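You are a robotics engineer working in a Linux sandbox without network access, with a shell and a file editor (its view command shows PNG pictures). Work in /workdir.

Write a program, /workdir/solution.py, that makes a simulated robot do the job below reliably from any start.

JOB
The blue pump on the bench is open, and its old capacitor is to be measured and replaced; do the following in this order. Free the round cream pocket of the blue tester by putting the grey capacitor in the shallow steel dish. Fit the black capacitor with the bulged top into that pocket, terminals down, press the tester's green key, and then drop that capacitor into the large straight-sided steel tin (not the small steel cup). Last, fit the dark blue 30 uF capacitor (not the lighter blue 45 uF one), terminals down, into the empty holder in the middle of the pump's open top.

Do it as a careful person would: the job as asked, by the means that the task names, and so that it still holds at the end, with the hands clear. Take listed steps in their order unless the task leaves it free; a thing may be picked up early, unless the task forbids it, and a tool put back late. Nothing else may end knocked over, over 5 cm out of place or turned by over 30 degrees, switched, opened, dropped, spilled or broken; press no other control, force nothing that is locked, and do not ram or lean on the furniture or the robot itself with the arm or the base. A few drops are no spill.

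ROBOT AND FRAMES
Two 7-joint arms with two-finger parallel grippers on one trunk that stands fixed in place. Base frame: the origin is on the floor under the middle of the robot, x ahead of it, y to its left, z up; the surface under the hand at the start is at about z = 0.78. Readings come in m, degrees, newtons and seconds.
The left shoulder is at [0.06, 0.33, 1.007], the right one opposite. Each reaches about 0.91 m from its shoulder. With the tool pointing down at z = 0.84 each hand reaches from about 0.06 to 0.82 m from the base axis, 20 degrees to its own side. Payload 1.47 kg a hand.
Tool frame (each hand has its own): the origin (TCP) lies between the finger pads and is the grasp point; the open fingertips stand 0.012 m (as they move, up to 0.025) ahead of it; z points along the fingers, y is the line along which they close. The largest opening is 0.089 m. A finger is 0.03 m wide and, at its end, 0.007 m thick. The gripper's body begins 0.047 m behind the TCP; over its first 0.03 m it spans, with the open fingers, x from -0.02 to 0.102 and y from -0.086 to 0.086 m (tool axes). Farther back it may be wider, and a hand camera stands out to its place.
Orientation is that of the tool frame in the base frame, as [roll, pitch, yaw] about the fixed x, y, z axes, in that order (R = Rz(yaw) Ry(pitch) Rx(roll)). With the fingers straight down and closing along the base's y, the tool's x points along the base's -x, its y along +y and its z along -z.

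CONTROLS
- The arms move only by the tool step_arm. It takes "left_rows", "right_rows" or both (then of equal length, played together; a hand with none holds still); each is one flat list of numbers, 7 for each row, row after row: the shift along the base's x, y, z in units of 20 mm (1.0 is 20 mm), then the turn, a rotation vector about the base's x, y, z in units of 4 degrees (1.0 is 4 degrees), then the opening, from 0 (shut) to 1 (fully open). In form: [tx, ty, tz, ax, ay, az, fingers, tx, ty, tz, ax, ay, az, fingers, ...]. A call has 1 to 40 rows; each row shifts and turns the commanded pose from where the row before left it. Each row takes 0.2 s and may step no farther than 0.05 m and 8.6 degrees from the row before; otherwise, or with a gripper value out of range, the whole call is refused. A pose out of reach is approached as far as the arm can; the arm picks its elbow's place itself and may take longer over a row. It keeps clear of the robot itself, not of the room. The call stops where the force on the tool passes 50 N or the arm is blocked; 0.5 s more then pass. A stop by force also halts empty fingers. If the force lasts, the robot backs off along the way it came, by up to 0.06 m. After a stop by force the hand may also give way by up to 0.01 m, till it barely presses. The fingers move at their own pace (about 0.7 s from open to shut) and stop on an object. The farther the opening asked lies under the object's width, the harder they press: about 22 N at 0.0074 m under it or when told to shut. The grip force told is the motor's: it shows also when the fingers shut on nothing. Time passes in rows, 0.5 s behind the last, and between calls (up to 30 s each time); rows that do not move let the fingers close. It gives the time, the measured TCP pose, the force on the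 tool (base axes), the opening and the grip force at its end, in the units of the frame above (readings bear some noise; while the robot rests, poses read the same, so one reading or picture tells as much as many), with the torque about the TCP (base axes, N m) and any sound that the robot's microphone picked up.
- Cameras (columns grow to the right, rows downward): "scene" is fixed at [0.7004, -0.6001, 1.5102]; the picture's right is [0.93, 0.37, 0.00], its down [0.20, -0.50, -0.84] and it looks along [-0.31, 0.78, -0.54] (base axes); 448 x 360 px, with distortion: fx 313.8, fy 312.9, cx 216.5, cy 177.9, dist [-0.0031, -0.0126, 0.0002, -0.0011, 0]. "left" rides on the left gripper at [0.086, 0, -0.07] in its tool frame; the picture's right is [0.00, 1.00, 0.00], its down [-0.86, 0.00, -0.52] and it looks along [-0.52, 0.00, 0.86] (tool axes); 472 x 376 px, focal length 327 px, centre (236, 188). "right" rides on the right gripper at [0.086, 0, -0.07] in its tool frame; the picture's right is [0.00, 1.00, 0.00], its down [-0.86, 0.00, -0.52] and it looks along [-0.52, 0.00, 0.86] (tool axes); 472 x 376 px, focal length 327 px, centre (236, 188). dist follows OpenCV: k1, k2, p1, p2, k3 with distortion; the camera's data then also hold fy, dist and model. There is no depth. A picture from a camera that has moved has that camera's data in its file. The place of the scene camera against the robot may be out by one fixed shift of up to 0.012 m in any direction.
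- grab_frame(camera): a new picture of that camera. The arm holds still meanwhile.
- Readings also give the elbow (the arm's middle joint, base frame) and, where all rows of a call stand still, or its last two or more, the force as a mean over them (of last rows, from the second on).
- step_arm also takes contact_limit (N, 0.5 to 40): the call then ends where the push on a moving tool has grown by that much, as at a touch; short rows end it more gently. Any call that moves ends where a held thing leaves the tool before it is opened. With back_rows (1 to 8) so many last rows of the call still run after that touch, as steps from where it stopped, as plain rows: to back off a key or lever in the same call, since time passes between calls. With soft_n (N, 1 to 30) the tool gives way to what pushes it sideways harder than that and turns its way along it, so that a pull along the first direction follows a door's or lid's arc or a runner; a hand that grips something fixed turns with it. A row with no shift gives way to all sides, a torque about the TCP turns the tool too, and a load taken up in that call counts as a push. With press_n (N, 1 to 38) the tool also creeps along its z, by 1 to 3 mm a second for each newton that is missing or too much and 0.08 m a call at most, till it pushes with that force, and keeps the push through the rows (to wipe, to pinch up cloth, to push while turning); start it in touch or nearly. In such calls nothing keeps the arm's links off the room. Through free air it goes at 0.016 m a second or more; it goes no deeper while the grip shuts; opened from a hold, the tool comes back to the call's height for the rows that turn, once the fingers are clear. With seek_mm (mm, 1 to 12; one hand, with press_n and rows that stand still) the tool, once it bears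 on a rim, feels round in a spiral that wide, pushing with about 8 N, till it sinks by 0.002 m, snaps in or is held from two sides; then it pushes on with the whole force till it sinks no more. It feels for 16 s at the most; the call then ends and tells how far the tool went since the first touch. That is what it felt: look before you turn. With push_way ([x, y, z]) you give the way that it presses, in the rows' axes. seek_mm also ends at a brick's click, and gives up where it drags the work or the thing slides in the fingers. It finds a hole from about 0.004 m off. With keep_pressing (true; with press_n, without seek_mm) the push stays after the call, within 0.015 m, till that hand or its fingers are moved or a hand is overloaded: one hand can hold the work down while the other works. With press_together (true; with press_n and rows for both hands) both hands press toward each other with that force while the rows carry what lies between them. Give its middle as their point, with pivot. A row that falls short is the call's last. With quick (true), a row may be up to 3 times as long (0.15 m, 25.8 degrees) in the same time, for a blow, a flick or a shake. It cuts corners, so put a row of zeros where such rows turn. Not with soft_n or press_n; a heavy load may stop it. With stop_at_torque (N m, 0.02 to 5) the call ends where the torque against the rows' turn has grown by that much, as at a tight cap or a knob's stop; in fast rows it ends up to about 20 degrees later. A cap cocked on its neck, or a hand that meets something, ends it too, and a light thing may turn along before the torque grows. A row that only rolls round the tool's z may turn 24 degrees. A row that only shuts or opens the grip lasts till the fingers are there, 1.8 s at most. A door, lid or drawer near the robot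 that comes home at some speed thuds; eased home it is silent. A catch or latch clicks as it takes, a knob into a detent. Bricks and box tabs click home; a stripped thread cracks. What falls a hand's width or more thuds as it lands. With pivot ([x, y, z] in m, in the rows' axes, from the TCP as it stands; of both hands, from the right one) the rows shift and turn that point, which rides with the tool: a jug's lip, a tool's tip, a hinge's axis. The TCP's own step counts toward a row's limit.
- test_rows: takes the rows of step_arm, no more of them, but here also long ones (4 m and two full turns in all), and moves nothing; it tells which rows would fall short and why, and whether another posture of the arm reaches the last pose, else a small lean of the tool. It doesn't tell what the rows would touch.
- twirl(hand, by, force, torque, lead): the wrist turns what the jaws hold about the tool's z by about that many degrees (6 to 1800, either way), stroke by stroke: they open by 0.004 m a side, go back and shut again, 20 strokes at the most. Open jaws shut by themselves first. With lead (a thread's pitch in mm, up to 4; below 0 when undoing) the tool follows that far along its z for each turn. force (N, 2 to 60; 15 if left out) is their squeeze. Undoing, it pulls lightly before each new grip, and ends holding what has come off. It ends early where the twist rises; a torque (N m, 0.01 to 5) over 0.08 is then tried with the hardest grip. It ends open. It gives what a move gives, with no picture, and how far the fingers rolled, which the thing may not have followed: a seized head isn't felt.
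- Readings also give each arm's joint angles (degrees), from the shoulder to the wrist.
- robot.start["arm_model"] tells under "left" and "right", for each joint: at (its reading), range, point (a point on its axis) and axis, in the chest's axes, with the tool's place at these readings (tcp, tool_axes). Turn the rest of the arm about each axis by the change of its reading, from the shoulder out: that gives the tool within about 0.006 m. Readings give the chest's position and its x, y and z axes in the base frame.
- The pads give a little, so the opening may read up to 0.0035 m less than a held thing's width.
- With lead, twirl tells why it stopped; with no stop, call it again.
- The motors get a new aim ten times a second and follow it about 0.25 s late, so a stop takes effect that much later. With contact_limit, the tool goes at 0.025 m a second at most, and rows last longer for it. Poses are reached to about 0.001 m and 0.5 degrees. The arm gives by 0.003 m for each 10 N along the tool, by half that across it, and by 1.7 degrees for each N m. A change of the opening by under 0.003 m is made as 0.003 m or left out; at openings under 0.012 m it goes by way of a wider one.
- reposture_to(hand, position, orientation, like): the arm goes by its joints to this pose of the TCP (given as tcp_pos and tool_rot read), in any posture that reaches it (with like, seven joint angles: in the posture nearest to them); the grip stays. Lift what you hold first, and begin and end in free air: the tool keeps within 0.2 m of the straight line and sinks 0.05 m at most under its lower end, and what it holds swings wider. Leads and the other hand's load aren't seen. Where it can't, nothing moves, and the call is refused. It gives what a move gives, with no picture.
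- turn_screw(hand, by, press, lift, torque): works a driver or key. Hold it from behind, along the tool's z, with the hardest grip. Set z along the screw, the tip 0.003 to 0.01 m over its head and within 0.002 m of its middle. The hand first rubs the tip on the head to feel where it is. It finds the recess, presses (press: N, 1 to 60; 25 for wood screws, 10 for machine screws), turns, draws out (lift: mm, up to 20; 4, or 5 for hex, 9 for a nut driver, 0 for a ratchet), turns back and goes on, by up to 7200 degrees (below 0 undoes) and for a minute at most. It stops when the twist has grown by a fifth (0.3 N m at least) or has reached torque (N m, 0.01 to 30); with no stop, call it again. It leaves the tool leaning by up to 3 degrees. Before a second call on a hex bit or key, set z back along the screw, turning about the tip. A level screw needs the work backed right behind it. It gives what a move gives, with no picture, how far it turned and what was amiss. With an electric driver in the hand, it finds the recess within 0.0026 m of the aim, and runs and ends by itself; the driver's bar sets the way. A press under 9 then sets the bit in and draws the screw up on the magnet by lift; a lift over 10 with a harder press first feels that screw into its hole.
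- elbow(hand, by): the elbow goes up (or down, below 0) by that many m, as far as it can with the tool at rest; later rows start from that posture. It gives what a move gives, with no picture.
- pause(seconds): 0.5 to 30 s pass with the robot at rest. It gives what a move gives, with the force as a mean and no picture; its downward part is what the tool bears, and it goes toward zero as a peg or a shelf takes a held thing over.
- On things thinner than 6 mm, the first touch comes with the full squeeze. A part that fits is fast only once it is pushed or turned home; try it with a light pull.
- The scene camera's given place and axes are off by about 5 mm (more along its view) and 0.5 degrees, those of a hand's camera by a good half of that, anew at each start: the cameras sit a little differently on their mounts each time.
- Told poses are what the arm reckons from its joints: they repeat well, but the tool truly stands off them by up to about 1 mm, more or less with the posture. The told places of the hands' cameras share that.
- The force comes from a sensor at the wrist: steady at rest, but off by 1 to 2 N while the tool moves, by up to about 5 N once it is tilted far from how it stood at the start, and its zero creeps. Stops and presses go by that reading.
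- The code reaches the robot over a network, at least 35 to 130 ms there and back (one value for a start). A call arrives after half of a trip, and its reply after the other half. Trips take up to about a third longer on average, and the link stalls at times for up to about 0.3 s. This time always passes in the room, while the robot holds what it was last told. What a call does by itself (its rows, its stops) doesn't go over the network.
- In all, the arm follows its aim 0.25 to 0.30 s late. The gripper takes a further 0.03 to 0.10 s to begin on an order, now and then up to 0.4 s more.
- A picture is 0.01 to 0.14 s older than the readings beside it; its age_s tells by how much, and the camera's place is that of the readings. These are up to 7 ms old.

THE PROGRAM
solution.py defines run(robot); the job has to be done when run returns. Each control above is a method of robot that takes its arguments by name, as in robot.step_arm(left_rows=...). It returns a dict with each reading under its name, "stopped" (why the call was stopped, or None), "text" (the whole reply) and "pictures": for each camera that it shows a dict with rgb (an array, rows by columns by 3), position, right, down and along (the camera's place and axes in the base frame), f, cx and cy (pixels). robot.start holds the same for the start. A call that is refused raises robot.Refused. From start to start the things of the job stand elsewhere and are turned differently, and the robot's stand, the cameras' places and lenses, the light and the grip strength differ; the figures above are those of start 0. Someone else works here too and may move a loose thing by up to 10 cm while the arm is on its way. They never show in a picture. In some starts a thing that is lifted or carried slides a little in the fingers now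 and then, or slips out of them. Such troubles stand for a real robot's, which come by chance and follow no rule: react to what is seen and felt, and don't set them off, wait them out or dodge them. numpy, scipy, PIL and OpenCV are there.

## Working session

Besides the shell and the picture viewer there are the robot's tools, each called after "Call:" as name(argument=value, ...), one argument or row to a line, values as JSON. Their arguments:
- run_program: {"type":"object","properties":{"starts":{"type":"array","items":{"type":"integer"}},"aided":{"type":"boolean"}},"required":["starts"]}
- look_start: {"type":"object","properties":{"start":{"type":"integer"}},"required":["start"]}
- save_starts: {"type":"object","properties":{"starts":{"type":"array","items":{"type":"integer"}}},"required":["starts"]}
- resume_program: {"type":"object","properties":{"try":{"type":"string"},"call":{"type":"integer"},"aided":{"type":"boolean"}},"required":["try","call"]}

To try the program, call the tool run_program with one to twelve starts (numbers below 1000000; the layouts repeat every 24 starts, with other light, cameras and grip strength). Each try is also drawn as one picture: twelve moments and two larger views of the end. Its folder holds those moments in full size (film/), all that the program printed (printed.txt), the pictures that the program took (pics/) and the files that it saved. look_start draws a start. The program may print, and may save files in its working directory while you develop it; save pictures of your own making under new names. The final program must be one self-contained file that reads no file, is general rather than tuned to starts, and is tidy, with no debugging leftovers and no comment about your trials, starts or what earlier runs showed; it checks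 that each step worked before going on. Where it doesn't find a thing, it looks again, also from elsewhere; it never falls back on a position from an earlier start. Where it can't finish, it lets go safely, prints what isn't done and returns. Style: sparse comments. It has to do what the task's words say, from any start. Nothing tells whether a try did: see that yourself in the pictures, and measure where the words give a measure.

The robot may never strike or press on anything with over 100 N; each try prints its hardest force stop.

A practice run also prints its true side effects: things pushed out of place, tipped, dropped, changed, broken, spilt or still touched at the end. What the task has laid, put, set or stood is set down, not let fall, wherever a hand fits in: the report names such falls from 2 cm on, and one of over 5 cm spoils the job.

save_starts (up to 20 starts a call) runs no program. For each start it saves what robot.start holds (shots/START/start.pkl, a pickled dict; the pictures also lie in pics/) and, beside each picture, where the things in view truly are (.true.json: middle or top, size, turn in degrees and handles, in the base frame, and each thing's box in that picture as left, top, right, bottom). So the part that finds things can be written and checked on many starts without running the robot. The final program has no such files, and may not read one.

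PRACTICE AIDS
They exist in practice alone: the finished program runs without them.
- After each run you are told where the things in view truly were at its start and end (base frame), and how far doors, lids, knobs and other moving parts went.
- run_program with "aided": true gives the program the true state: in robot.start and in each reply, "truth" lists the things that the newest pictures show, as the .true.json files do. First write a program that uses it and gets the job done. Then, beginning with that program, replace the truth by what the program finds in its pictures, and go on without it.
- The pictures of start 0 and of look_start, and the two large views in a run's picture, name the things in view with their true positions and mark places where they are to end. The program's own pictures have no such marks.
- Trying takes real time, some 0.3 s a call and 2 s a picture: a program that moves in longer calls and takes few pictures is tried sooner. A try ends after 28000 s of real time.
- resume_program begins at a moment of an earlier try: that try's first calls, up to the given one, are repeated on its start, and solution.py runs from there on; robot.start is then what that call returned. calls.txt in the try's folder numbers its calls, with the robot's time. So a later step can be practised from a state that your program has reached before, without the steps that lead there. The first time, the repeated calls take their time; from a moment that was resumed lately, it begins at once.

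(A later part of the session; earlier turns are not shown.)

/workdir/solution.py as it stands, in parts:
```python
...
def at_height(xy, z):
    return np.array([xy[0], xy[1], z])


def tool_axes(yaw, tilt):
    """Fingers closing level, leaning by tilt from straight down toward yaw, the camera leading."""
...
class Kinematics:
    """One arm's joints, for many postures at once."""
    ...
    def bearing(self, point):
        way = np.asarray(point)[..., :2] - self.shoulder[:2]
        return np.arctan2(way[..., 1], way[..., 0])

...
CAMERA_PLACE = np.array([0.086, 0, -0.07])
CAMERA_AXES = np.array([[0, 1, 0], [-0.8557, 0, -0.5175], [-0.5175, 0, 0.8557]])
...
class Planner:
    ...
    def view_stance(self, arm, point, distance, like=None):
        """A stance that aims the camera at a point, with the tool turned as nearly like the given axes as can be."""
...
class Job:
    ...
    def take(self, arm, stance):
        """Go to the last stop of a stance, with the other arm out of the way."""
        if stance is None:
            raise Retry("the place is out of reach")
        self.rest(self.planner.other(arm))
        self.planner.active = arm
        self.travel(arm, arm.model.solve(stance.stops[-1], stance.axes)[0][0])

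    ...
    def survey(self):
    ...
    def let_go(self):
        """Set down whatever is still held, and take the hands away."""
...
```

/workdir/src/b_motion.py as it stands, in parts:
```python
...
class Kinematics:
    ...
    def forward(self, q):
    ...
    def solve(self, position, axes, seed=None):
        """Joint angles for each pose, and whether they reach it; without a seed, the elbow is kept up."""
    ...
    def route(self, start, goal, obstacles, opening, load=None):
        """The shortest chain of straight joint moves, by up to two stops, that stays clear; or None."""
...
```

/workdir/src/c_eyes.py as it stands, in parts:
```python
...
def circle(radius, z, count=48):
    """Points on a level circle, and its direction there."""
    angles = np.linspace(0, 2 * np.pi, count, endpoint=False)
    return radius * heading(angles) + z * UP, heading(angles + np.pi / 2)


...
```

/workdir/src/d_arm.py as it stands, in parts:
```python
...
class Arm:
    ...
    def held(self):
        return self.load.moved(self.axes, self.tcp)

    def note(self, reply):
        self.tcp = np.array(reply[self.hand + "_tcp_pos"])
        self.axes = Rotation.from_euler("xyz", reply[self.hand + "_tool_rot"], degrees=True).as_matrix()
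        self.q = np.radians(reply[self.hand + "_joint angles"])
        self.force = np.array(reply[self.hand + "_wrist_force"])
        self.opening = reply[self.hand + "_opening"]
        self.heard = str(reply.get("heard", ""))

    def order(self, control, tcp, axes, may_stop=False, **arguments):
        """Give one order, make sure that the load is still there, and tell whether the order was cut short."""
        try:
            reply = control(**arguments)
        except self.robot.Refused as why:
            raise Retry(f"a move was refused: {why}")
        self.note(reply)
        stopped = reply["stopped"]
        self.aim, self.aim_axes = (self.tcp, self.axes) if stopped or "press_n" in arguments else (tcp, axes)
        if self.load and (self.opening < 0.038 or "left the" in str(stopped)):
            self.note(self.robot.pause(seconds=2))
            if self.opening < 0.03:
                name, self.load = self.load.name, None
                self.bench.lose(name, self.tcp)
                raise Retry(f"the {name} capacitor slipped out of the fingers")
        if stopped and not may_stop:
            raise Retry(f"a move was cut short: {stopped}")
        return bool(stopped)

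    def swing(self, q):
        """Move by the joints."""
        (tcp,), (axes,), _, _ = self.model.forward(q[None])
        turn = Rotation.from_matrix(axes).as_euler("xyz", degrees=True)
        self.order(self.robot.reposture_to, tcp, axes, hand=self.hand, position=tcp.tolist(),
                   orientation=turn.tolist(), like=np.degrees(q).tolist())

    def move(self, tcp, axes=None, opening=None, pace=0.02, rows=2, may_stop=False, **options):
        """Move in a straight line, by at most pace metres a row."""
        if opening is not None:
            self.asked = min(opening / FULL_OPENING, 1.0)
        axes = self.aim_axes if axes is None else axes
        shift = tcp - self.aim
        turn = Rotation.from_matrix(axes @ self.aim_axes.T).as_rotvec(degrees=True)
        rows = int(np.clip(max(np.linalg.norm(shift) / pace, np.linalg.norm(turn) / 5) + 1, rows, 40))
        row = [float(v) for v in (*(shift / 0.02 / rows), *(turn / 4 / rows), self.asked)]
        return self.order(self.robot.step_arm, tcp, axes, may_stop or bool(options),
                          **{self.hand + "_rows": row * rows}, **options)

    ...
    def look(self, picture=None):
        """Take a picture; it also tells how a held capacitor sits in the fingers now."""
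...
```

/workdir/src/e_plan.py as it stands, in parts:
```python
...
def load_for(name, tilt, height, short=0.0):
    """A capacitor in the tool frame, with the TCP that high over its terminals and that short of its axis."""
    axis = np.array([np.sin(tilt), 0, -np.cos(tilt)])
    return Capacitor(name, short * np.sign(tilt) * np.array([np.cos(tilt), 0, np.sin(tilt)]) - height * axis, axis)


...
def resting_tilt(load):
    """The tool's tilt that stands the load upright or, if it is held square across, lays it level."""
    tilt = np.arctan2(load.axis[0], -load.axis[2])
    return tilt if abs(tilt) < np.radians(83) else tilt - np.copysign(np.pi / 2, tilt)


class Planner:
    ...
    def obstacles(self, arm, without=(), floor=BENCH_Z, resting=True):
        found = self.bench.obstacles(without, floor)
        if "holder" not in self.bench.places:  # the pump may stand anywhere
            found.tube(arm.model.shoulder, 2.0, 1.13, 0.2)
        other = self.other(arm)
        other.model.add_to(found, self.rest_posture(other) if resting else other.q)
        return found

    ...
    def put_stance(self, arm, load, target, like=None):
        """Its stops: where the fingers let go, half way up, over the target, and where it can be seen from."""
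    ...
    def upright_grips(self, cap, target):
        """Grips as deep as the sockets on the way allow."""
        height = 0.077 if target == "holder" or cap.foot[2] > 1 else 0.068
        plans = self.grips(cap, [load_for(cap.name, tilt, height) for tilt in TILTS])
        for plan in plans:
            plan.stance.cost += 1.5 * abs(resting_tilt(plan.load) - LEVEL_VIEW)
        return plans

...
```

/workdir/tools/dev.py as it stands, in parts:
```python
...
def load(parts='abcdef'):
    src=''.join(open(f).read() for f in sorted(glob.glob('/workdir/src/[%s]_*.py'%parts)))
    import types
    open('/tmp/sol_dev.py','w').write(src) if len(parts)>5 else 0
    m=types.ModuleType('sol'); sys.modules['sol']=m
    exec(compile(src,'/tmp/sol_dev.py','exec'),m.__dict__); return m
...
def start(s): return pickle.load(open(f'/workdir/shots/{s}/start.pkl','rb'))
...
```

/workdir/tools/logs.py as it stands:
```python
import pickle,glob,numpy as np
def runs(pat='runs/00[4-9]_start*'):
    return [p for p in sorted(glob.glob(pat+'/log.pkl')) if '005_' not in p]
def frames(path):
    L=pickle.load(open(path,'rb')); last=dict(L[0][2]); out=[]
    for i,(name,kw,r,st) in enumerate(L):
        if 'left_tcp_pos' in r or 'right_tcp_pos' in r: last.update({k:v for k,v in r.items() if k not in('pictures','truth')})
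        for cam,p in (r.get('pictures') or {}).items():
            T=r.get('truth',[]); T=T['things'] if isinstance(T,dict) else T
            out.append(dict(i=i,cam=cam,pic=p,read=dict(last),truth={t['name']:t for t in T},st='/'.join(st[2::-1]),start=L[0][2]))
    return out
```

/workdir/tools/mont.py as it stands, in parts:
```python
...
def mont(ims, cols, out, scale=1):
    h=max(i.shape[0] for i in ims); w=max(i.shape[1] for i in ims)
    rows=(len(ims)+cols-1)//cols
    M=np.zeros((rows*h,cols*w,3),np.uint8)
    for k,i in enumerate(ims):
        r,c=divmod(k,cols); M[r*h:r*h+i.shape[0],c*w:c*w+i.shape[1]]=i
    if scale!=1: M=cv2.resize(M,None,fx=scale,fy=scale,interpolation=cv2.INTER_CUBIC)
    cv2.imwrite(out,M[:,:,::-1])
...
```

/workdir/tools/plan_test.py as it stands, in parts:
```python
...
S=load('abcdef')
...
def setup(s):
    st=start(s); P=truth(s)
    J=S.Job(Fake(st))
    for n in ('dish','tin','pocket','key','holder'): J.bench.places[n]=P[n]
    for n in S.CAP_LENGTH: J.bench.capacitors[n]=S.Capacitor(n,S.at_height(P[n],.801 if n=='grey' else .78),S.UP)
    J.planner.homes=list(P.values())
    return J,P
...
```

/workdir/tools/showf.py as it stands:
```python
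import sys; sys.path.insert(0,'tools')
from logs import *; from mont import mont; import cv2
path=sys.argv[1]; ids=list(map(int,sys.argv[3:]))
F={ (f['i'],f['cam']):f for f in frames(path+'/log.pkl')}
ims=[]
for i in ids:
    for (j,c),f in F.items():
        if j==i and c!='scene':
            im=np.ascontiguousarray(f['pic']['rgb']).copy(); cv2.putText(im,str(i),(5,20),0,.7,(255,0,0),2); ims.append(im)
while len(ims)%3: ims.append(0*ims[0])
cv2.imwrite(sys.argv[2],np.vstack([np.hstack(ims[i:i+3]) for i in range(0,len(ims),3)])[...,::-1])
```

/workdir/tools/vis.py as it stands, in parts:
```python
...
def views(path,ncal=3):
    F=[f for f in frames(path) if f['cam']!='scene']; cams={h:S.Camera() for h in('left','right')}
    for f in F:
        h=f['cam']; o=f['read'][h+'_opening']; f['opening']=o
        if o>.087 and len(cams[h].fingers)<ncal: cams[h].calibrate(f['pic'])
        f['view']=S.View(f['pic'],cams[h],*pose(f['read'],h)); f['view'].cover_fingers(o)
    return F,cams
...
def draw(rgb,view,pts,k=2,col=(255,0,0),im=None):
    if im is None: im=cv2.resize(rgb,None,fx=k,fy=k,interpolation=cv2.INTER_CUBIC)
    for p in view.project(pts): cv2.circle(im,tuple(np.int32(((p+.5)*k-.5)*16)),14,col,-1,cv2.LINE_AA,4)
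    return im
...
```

```bash
cd /workdir && cat > tools/slides.py <<'E'
import sys; sys.path.insert(0,'tools')
from logs import *; from dev import NAMES
from scipy.spatial.transform import Rotation as Ro
for p in runs(sys.argv[1]):
    L=pickle.load(open(p,'rb')); held={}; out=[]; G=[]; last=dict(L[0][2])
    for i,(n,k,r,st) in enumerate(L):
        last.update({a:b for a,b in r.items() if a not in('pictures','truth')})
        T=r.get('truth',[]); T=T['things'] if isinstance(T,dict) else T; T={t['name']:t for t in T}
        for h in('left','right'):
            o,g=last[h+'_opening'],last[h+'_grip_force']; tcp=np.array(last[h+'_tcp_pos'])
            if .036<o<.044 and g>8:
                G.append(g)
                if h not in held: held[h]=[last['time_s'],None,[]]
                if n=='grab_frame' and k['camera']==h:
                    for nm in('grey','black','blue'):
                        t=T.get(NAMES[nm])
                        if t and np.linalg.norm(np.array(t['centre'])-tcp)<.08:
                            held[h][1]=nm; held[h][2].append(np.linalg.norm(np.array(t['centre'])-tcp)*1000)
            elif h in held:
                t0,nm,d=held.pop(h); lost=o<.036
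                out.append(f"{nm}{'' if not d or max(d)-d[0]<2 else ' slid %d'%(max(d)-d[0])}{' LOST@%.1f'%(last['time_s']-t0) if lost else ''}")
    if G: print(p[5:-8],round(np.median(G),1),out)
E
python tools/slides.py 'runs/00[4679]_*'; python tools/slides.py 'runs/01[04]_*'
```

```text
004_start0 21.9 ['grey', 'black slid 49', 'black', 'blue']
004_start4 28.0 ['grey', 'black', 'black', 'blue slid 2']
006_start1 24.8 ['grey', 'black', 'black', 'blue']
006_start16 27.6 ['grey', 'black', 'black', 'blue LOST@1.5', 'blue']
006_start2 27.8 ['grey', 'black', 'black', 'blue slid 3']
006_start21 24.7 ['grey', 'black', 'black', 'blue']
006_start3 20.9 ['grey', 'black', 'black', 'blue']
006_start5 27.7 ['grey', 'black', 'black', 'blue']
007_start10 27.8 ['grey', 'black', 'black', 'blue']
007_start11 27.9 ['grey', 'black', 'black', 'blue']
007_start12 19.9 ['grey', 'black', 'black slid 34', 'blue slid 4']
007_start13 27.8 ['grey slid 3', 'black slid 24', 'black slid 6', 'blue']
007_start6 27.7 ['grey', 'black', 'black', 'blue']
007_start7 21.8 ['grey', 'black', 'black', 'blue']
007_start8 27.7 ['grey slid 4 LOST@5.9', 'grey LOST@2.9', 'black', 'black', 'blue slid 2']
007_start9 27.0 ['grey LOST@8.8', 'grey', 'black', 'black', 'blue slid 8']
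009_start25 21.8 ['grey', 'black', 'black', 'blue slid 2']
010_start24 27.6 ['grey', 'black slid 53', 'black', 'blue slid 3']
010_start26 27.9 ['grey', 'black', 'black', 'blue slid 2']
010_start27 26.9 ['grey', 'black', 'black', 'blue']
010_start28 25.8 ['grey', 'black', 'black', 'blue']
014_start29 27.7 ['grey', 'black', 'black LOST@3.4', 'black LOST@3.4', 'black', 'black LOST@3.0']
014_start30 21.8 ['grey slid 2', 'black', 'black', 'blue']
014_start31 27.9 ['grey', 'black', 'black', 'blue']
014_start32 27.9 ['grey slid 3', 'black LOST@3.4', 'black', 'black', 'blue']
014_start33 27.8 ['grey', 'black', 'black', 'blue']
014_start34 27.8 ['grey', 'black slid 35', 'black LOST@3.3', 'black', 'black', 'blue']
014_start35 27.8 ['grey', 'black', 'black', 'blue']
014_start36 27.8 ['grey', 'black', 'black slid 20', 'blue slid 3']
014_start37 24.9 ['grey', 'black', 'black', 'blue']
014_start38 27.9 ['grey', 'black', 'black', 'blue']
014_start39 27.7 ['grey', 'black slid 39', 'black', 'black', 'blue LOST@1.7', 'blue']
014_start40 21.8 ['grey slid 4', 'black', 'black slid 6', 'blue LOST@16.8']
```

```bash
cd /workdir && python - <<'E'
import sys; sys.path.insert(0,'tools')
from plan_test import *
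import pickle
L=pickle.load(open('runs/014_start40/log.pkl','rb'))
J,P=setup(16); arm=J.arms[1]; arm.note(L[102][2]); J.arms[0].note(L[102][2]); arm.load=S.load_for('blue',np.radians(62),.077)
del J.bench.capacitors['blue']; J.planner.active=arm
st=J.planner.put_stance(arm,arm.load,'holder',arm.axes)
g=arm.model.solve(st.stops[-1],st.axes)[0][0]
print(np.degrees(arm.q),np.degrees(g),st.stops[-1])
ob=J.planner.obstacles(arm,floor=.875,resting=False)
for q in arm.model.route(arm.q,g,ob,arm.opening,arm.load): print(np.degrees(q),arm.model.forward(q[None])[0])
print(arm.model.shoulder)
J,P=setup(16)
for n in('grey','black'): del J.bench.capacitors[n]
J.planner.active=J.arms[1]
for p in J.planner.upright_grips(J.bench.capacitors['blue'],'holder'):
    put=J.planner.put_stance(p.arm,p.load,'holder'); print(p.arm.hand,round(np.degrees(S.resting_tilt(p.load))),round(p.stance.cost,2),put and round(put.cost,2), np.degrees(p.arm.model.solve(p.stance.stops[-1],p.stance.axes)[0][0]).round())
E
python tools/showf.py runs/014_start29 v/a1.png 80 99 101 153 155 157
```

```text
[  6.9  -7.2   1.7 158.2  36.3 -36.6 -18.8] [-19.1008  12.6785   0.0056  94.3983   0.0288  10.9266  -0.0238] [ 0.7395 -0.5652  1.206 ]
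[-16.7198   2.9738   0.009  116.009    0.0803  -1.0049  -0.0702] [[ 0.6904 -0.5193  1.15  ]]
[-19.1008  12.6785   0.0056  94.3983   0.0288  10.9266  -0.0238] [[ 0.7395 -0.5652  1.206 ]]
[ 0.0599 -0.33    1.007 ]
left 48 1.2 None [54. 60.  2. 52.  5. 21. -9.]
left 55 1.04 None [ 53.  58.   5.  60.   6.   7. -12.]
left 62 1.2 None [ 50.  59.  10.  64.   1.  -4. -11.]
left 70 1.84 None [ 49.  62.   9.  65. -13. -16.   2.]
right 31 0.63 None [ -4. -11.  -2. 145.  11.  15. -16.]
right 20 0.42 None [ -6.  -7.  -0. 136.   4.  32. -10.]
right 10 0.61 None [ -7.  -2.  -0. 126.   2.  46.  -8.]
right 0 0.84 None [ -6.   4.   0. 116.   0.  60.  -6.]
right 40 1.21 None [  8.  29.  -2.  84. -23.  99. 144.]
right 48 0.86 None [ -1.  -7. -18. 153. -45. -18.  29.]
right 55 0.99 None [  6.  -3.   1. 157.  36. -32. -18.]
right 62 1.26 1.77 [  6.   2.  -0. 160.  26. -46.  -9.]
right 70 1.69 2.92 [ 19.  15.  -1. 151.  53. -62. -11.]
```

View /workdir/v/a1.png

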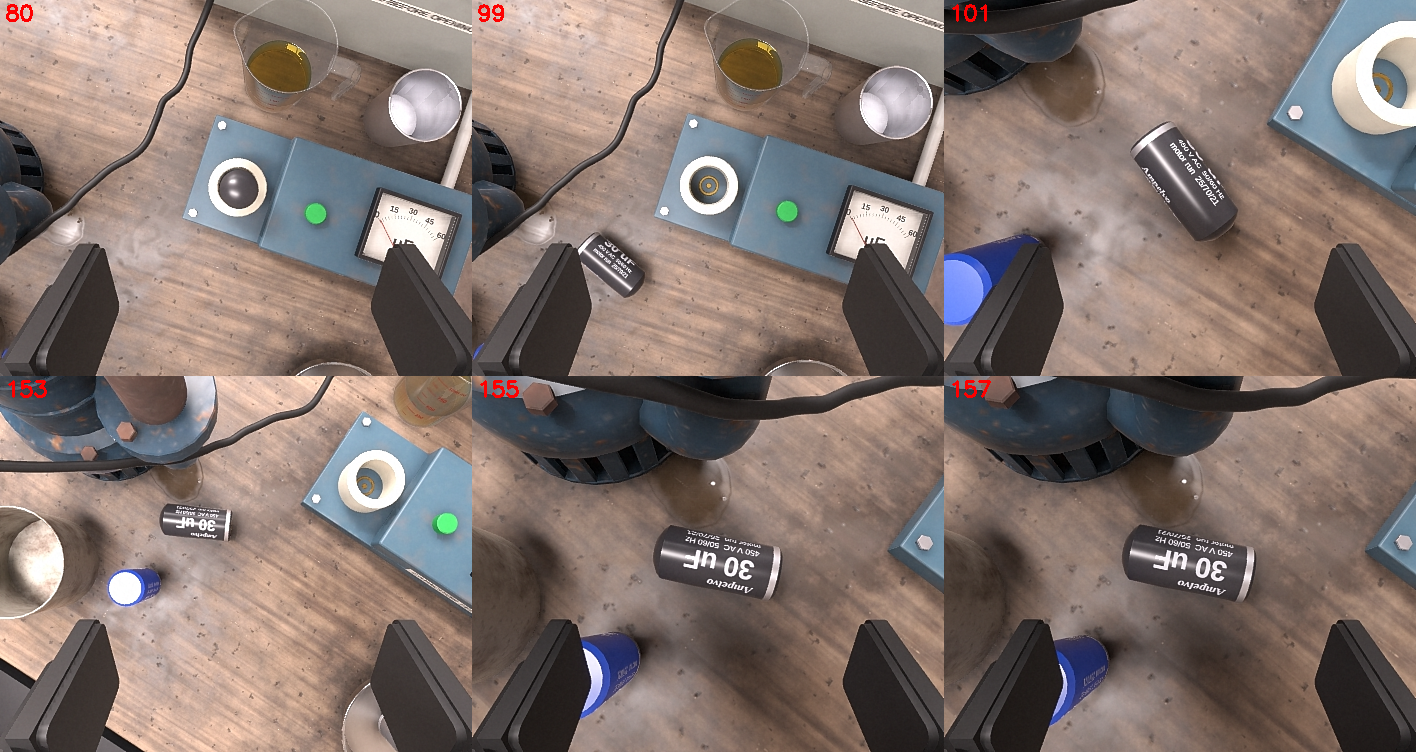

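```bash
cd /workdir && cat src/[a-f]_*.py > solution.py && cat >> solution.py <<'E'
def run(robot):
    print(robot.start['right_joint angles'])
    m=Kinematics(robot.start,'right') if 'arm_model' in robot.start else None
    q0=np.radians(robot.start['right_joint angles'])
    def go(q):
        (tcp,),(ax,),_,_=m.forward(np.radians([q]))
        try:
            r=robot.reposture_to(hand='right',position=tcp.tolist(),orientation=Rotation.from_matrix(ax).as_euler('xyz',degrees=True).tolist(),like=list(map(float,q)))
            print('ok',np.round(q),r['right_joint angles'],tcp.round(3),r['right_tcp_pos']); return True
        except robot.Refused as e: print('no',np.round(q),e)
    g=np.array([-16.7,3,0,116,0,-1,0]); a=np.degrees(q0)
    go(g)
    for t in (.25,.5,.75,1): go(a+t*(g-a))
    go([-19.1,12.7,0,94.4,0,10.9,0])
E
```

```text
(no output)
```

Call:
resume_program(
  try="runs/014_start40",
  call=102,
)

```text
start 40: the program ran to its end; ended at 155 s after 6 calls; force stops 0; side effects: new cap is still touched; picture: runs/015_start40/film.png
truly, at the start (base frame, m): grey used capacitor middle [0.515, -0.7, 0.843], turned 180.0 degrees; nut dish middle [0.344, -0.483, 0.801], turned 59.0 degrees; bulged capacitor middle [0.489, -0.619, 0.825], turned 133.0 degrees; pocket of the capacitor tester top [0.515, -0.7, 0.801], turned 180.0 degrees; green test key middle [0.42, -0.7, 0.836], slid to -0.0 (shut 0.0, open 0.004); scrap tin middle [0.743, -0.326, 0.825], turned 87.0 degrees; new dark blue thirty microfarad capacitor middle [0.543, -0.382, 0.822], turned -110.0 degrees; blue pump capacitor holder top [0.84, -0.6, 1.049], turned 180.0 degrees
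truly, at the end (base frame, m): nut dish middle [0.344, -0.483, 0.801], turned 59.0 degrees; bulged capacitor middle [0.754, -0.332, 0.829], turned -111.0 degrees; pocket of the capacitor tester top [0.515, -0.7, 0.801], turned 180.0 degrees; green test key middle [0.42, -0.7, 0.836], slid to -0.0 (shut 0.0, open 0.004); scrap tin middle [0.743, -0.326, 0.825], turned 87.0 degrees; new dark blue thirty microfarad capacitor middle [0.741, -0.565, 1.159], turned -118.0 degrees; blue pump capacitor holder top [0.84, -0.6, 1.049], turned 180.0 degrees; blue submersible pump middle [0.801, -0.598, 0.947], turned 180.0 degrees; blue pump cord middle [0.691, -0.647, 0.923]; blue pump impeller middle [0.84, -0.6, 0.807], turned to 0.0 degrees (shut 0.0, open 360.0); blue pump plug middle [0.6, -0.894, 0.95], turned 180.0 degrees
truly, parts that move: green test key slides from 0 (shut) to 4 (open) mm: -0 at the start, -0 to 3.8 on the way, -0 at the end; orange breaker lever turns from -32 (shut) to 32 (open) degrees: -32 at the start, -32 to -32 on the way, -32 at the end; blue pump impeller turns from 0 (shut) to 360 (open) degrees: 0 at the start, 0 to 0 on the way, 0 at the end; right bench drawer slides from 0 (shut) to 330 (open) mm: 0 at the start, 0 to 0 on the way, 0 at the end
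[6.9, -7.2, 1.7, 158.2, 36.3, -36.6, -18.8]
no [-17.   3.   0. 116.   0.  -1.   0.] it found no way there; nothing moved
ok [  1.  -5.   1. 148.  27. -28. -14.] [5.0, -4.8, -2.7, 147.5, 27.9, -27.6, -14.8] [ 0.599 -0.392  1.028] [0.599, -0.393, 1.0284]
ok [ -5.  -2.   1. 137.  18. -19.  -9.] [3.2, -2.1, -7.0, 137.0, 19.0, -18.7, -10.5] [ 0.644 -0.419  1.068] [0.6438, -0.418, 1.0688]
ok [-11.   0.   0. 127.   9. -10.  -5.] [0.7, 0.5, -10.9, 126.2, 10.4, -9.4, -5.9] [ 0.675 -0.462  1.11 ] [0.6756, -0.4615, 1.1101]
ok [-17.   3.   0. 116.   0.  -1.   0.] [-17.8, 3.0, 1.4, 115.8, 2.8, -0.6, -2.7] [ 0.691 -0.519  1.15 ] [0.6906, -0.5199, 1.1507]
ok [-19.  13.   0.  94.   0.  11.   0.] [-17.6, 12.6, -1.5, 94.7, 0.0, 10.7, 0.3] [ 0.74  -0.566  1.206] [0.7396, -0.5643, 1.2056]
```

```bash
cd /workdir && python - <<'E'
p='/workdir/src/d_arm.py'; s=open(p).read()
old=s[s.index("        try:\n            reply = control"):s.index("        stopped = reply")]
s=s.replace(old,'''        reply = control(**arguments)
        self.note(reply)
''')
old=s[s.index("    def swing(self"):s.index("    def move(self")]
new='''    def swing(self, q, splits=3):
        """Move by the joints; a move that is refused is made in halves, and at last in a straight line."""
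        (tcp,), (axes,), _, _ = self.model.forward(q[None])
        turn = Rotation.from_matrix(axes).as_euler("xyz", degrees=True)
        try:
            self.order(self.robot.reposture_to, tcp, axes, hand=self.hand, position=tcp.tolist(),
                       orientation=turn.tolist(), like=np.degrees(q).tolist())
        except self.robot.Refused:
            if splits:
                self.swing((self.q + q) / 2, splits - 1)
                self.swing(q, splits - 1)
            else:
                self.move(tcp, axes)

'''
s=s.replace(old,new)
open(p,'w').write(s)
E
cat src/[a-f]_*.py > solution.py; cat >> solution.py <<'E'
def _work(self):
    self.survey(); b=self.bench; h=b.places['holder']; A=b.axes()
    for off,z,d,tilt,arm in (((0,-.12),.86,.3,70,1),((-.03,-.12),.88,.33,62,1),((-.08,-.04),.86,.25,70,0),((0,-.12),.95,.35,70,1),((0,-.12),.86,.35,70,0)):
        p=at_height(h+np.array(off)@A,z); arm=self.arms[arm]
        for dy in (0,.5):
            like=tool_axes(arm.model.bearing(p)+dy*(1 if arm.hand=='right' else -1),np.radians(tilt+25))
            axes=like; tcp=p-d*axes@CAMERA_AXES[2]-axes@CAMERA_PLACE
            st=self.planner.view_stance(arm,p,d,like)
            try: self.take(arm,st); arm.look()
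            except Retry as e: print(e)
    self.let_go()
Job.work=_work
E
cat tools/logger.py >> solution.py
```

```text
(no output)
```

Call:
run_program(
  starts=[28],
  aided=true,
)

```text
start 28: the program ran to its end; ended at 90 s after 48 calls; force stops 0; side effects: none; picture: runs/016_start28/film.png
truly, at the start (base frame, m): grey used capacitor middle [0.85, -0.035, 0.843], turned -90.0 degrees; nut dish middle [0.524, -0.199, 0.801], turned 116.0 degrees; bulged capacitor middle [0.633, -0.024, 0.825], turned 35.0 degrees; pocket of the capacitor tester top [0.85, -0.035, 0.801], turned -90.0 degrees; green test key middle [0.85, -0.13, 0.836], slid to -0.0 (shut 0.0, open 0.004); scrap tin middle [0.464, 0.341, 0.825], turned 167.0 degrees; new dark blue thirty microfarad capacitor middle [0.524, 0.125, 0.822], turned 65.0 degrees; blue pump capacitor holder top [0.75, 0.29, 1.049], turned -90.0 degrees
truly, at the end (base frame, m): grey used capacitor middle [0.85, -0.035, 0.843], turned -90.0 degrees; nut dish middle [0.524, -0.199, 0.801], turned 116.0 degrees; bulged capacitor middle [0.633, -0.024, 0.825], turned 35.0 degrees; pocket of the capacitor tester top [0.85, -0.035, 0.801], turned -90.0 degrees; green test key middle [0.85, -0.13, 0.836], slid to -0.0 (shut 0.0, open 0.004); scrap tin middle [0.464, 0.341, 0.825], turned 167.0 degrees; new dark blue thirty microfarad capacitor middle [0.524, 0.125, 0.822], turned 65.0 degrees; blue pump capacitor holder top [0.75, 0.29, 1.049], turned -90.0 degrees
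truly, parts that move: green test key slides from 0 (shut) to 4 (open) mm: -0 at the start, -0 to -0 on the way, -0 at the end; blue pump impeller turns from 0 (shut) to 360 (open) degrees: 0 at the start, 0 to 0 on the way, 0 at the end; right bench drawer slides from 0 (shut) to 330 (open) mm: 0 at the start, 0 to 0 on the way, 0 at the end; orange breaker lever turns from -32 (shut) to 32 (open) degrees: -32 at the start, -32 to -32 on the way, -32 at the end
```

```bash
cd /workdir && python - <<'E'
import sys; sys.path.insert(0,'tools')
from vis import *
F,c=views('runs/016_start28/log.pkl',2)
h=np.array([.75,.29]); ims=[]
for f in F[2:]:
    v=f['view']; print(f['i'],f['cam'],v.place,v.axes[2])
    im=draw(f['pic']['rgb'],v,S.circle(.08,.78,60)[0]+S.at_height(h,0),k=1)
    ims.append(im); cv2.putText(im,str(f['i']),(5,20),0,.7,(255,0,0),2)
mont(ims[-9:],3,'v/a1.png')
E
```

```text
5 left [0.76 0.27 1.39] [ 0.15 -0.01 -0.99]
9 right [0.6  0.06 1.09] [ 0.51  0.37 -0.78]
13 right [0.67 0.   1.09] [ 0.27  0.56 -0.78]
17 right [ 0.44 -0.05  1.12] [ 0.66  0.5  -0.56]
21 right [ 0.64 -0.02  1.13] [ 0.25  0.57 -0.78]
27 left [0.55 0.27 1.07] [ 0.51 -0.06 -0.86]
29 left [0.55 0.27 1.07] [ 0.51 -0.07 -0.86]
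35 right [0.58 0.04 1.22] [ 0.5   0.36 -0.78]
37 right [0.57 0.04 1.22] [ 0.5   0.37 -0.78]
43 left [0.54 0.22 1.13] [ 0.61 -0.14 -0.78]
45 left [0.54 0.22 1.13] [ 0.61 -0.14 -0.78]
```

View /workdir/v/a1.png

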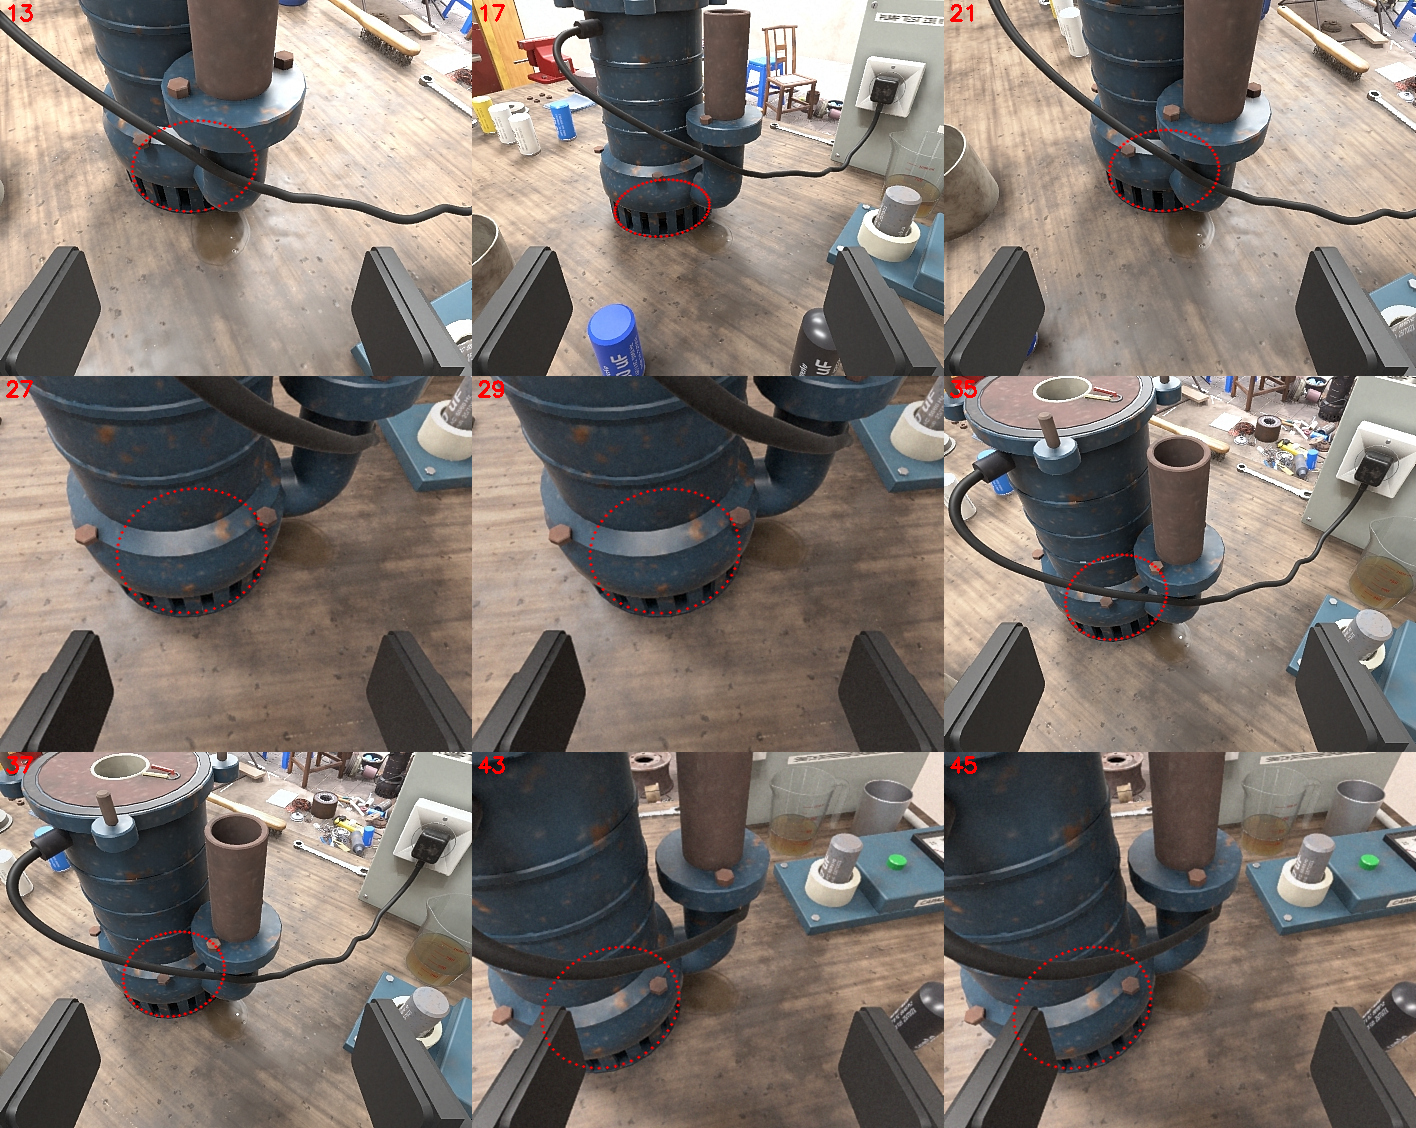

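```bash
cd /workdir && python - <<'E'
import sys; sys.path.insert(0,'tools')
from vis import *
F,c=views('runs/016_start28/log.pkl',2)
h=np.array([.75,.29,0]); o=h+(0,-.12,0); ims=[]
cord=np.array([h+(x,y,z) for (x,y),z in (((-0.08, 0), 1.065), ((-0.12, -0.005), 1.055), ((-0.132, -0.007), 1.016), ((-0.11, -0.055), 0.97),((-0.07, -0.103), 0.945), ((-0.012, -0.148), 0.915), ((0.055, -0.185), 0.895))]+[(.85+.02,-.035+.115,.87),(.96,-.035+.103,.846),(1.04,.065,.88)])
cord=np.vstack([a+t*(b-a) for a,b in zip(cord,cord[1:]) for t in np.arange(0,1,.2)])
for f in F:
  if f['i'] in (13,17,27,35):
    v=f['view']; im=None
    for cen,r,z,col in ((h,.08,.78,0),(h,.08,.815,0),(h,.09,.84,1),(h,.088,.875,1),(h,.072,.93,0),(h,.072,1.0,0),(o,.026,.85,2),(o,.026,.90,2),(o,.043,.925,1),(o,.043,.94,1),(o,.024,1.07,0)):
        im=draw(f['pic']['rgb'],v,S.circle(r,z,70)[0]+cen,k=2,im=im,col=[(255,0,0),(0,255,0),(255,255,0)][col])
    im=draw(None,v,cord,im=im,col=(0,255,255))
    ims.append(im[:600,100:800])
mont(ims,2,'v/a1.png')
E
```

```text
(no output)
```

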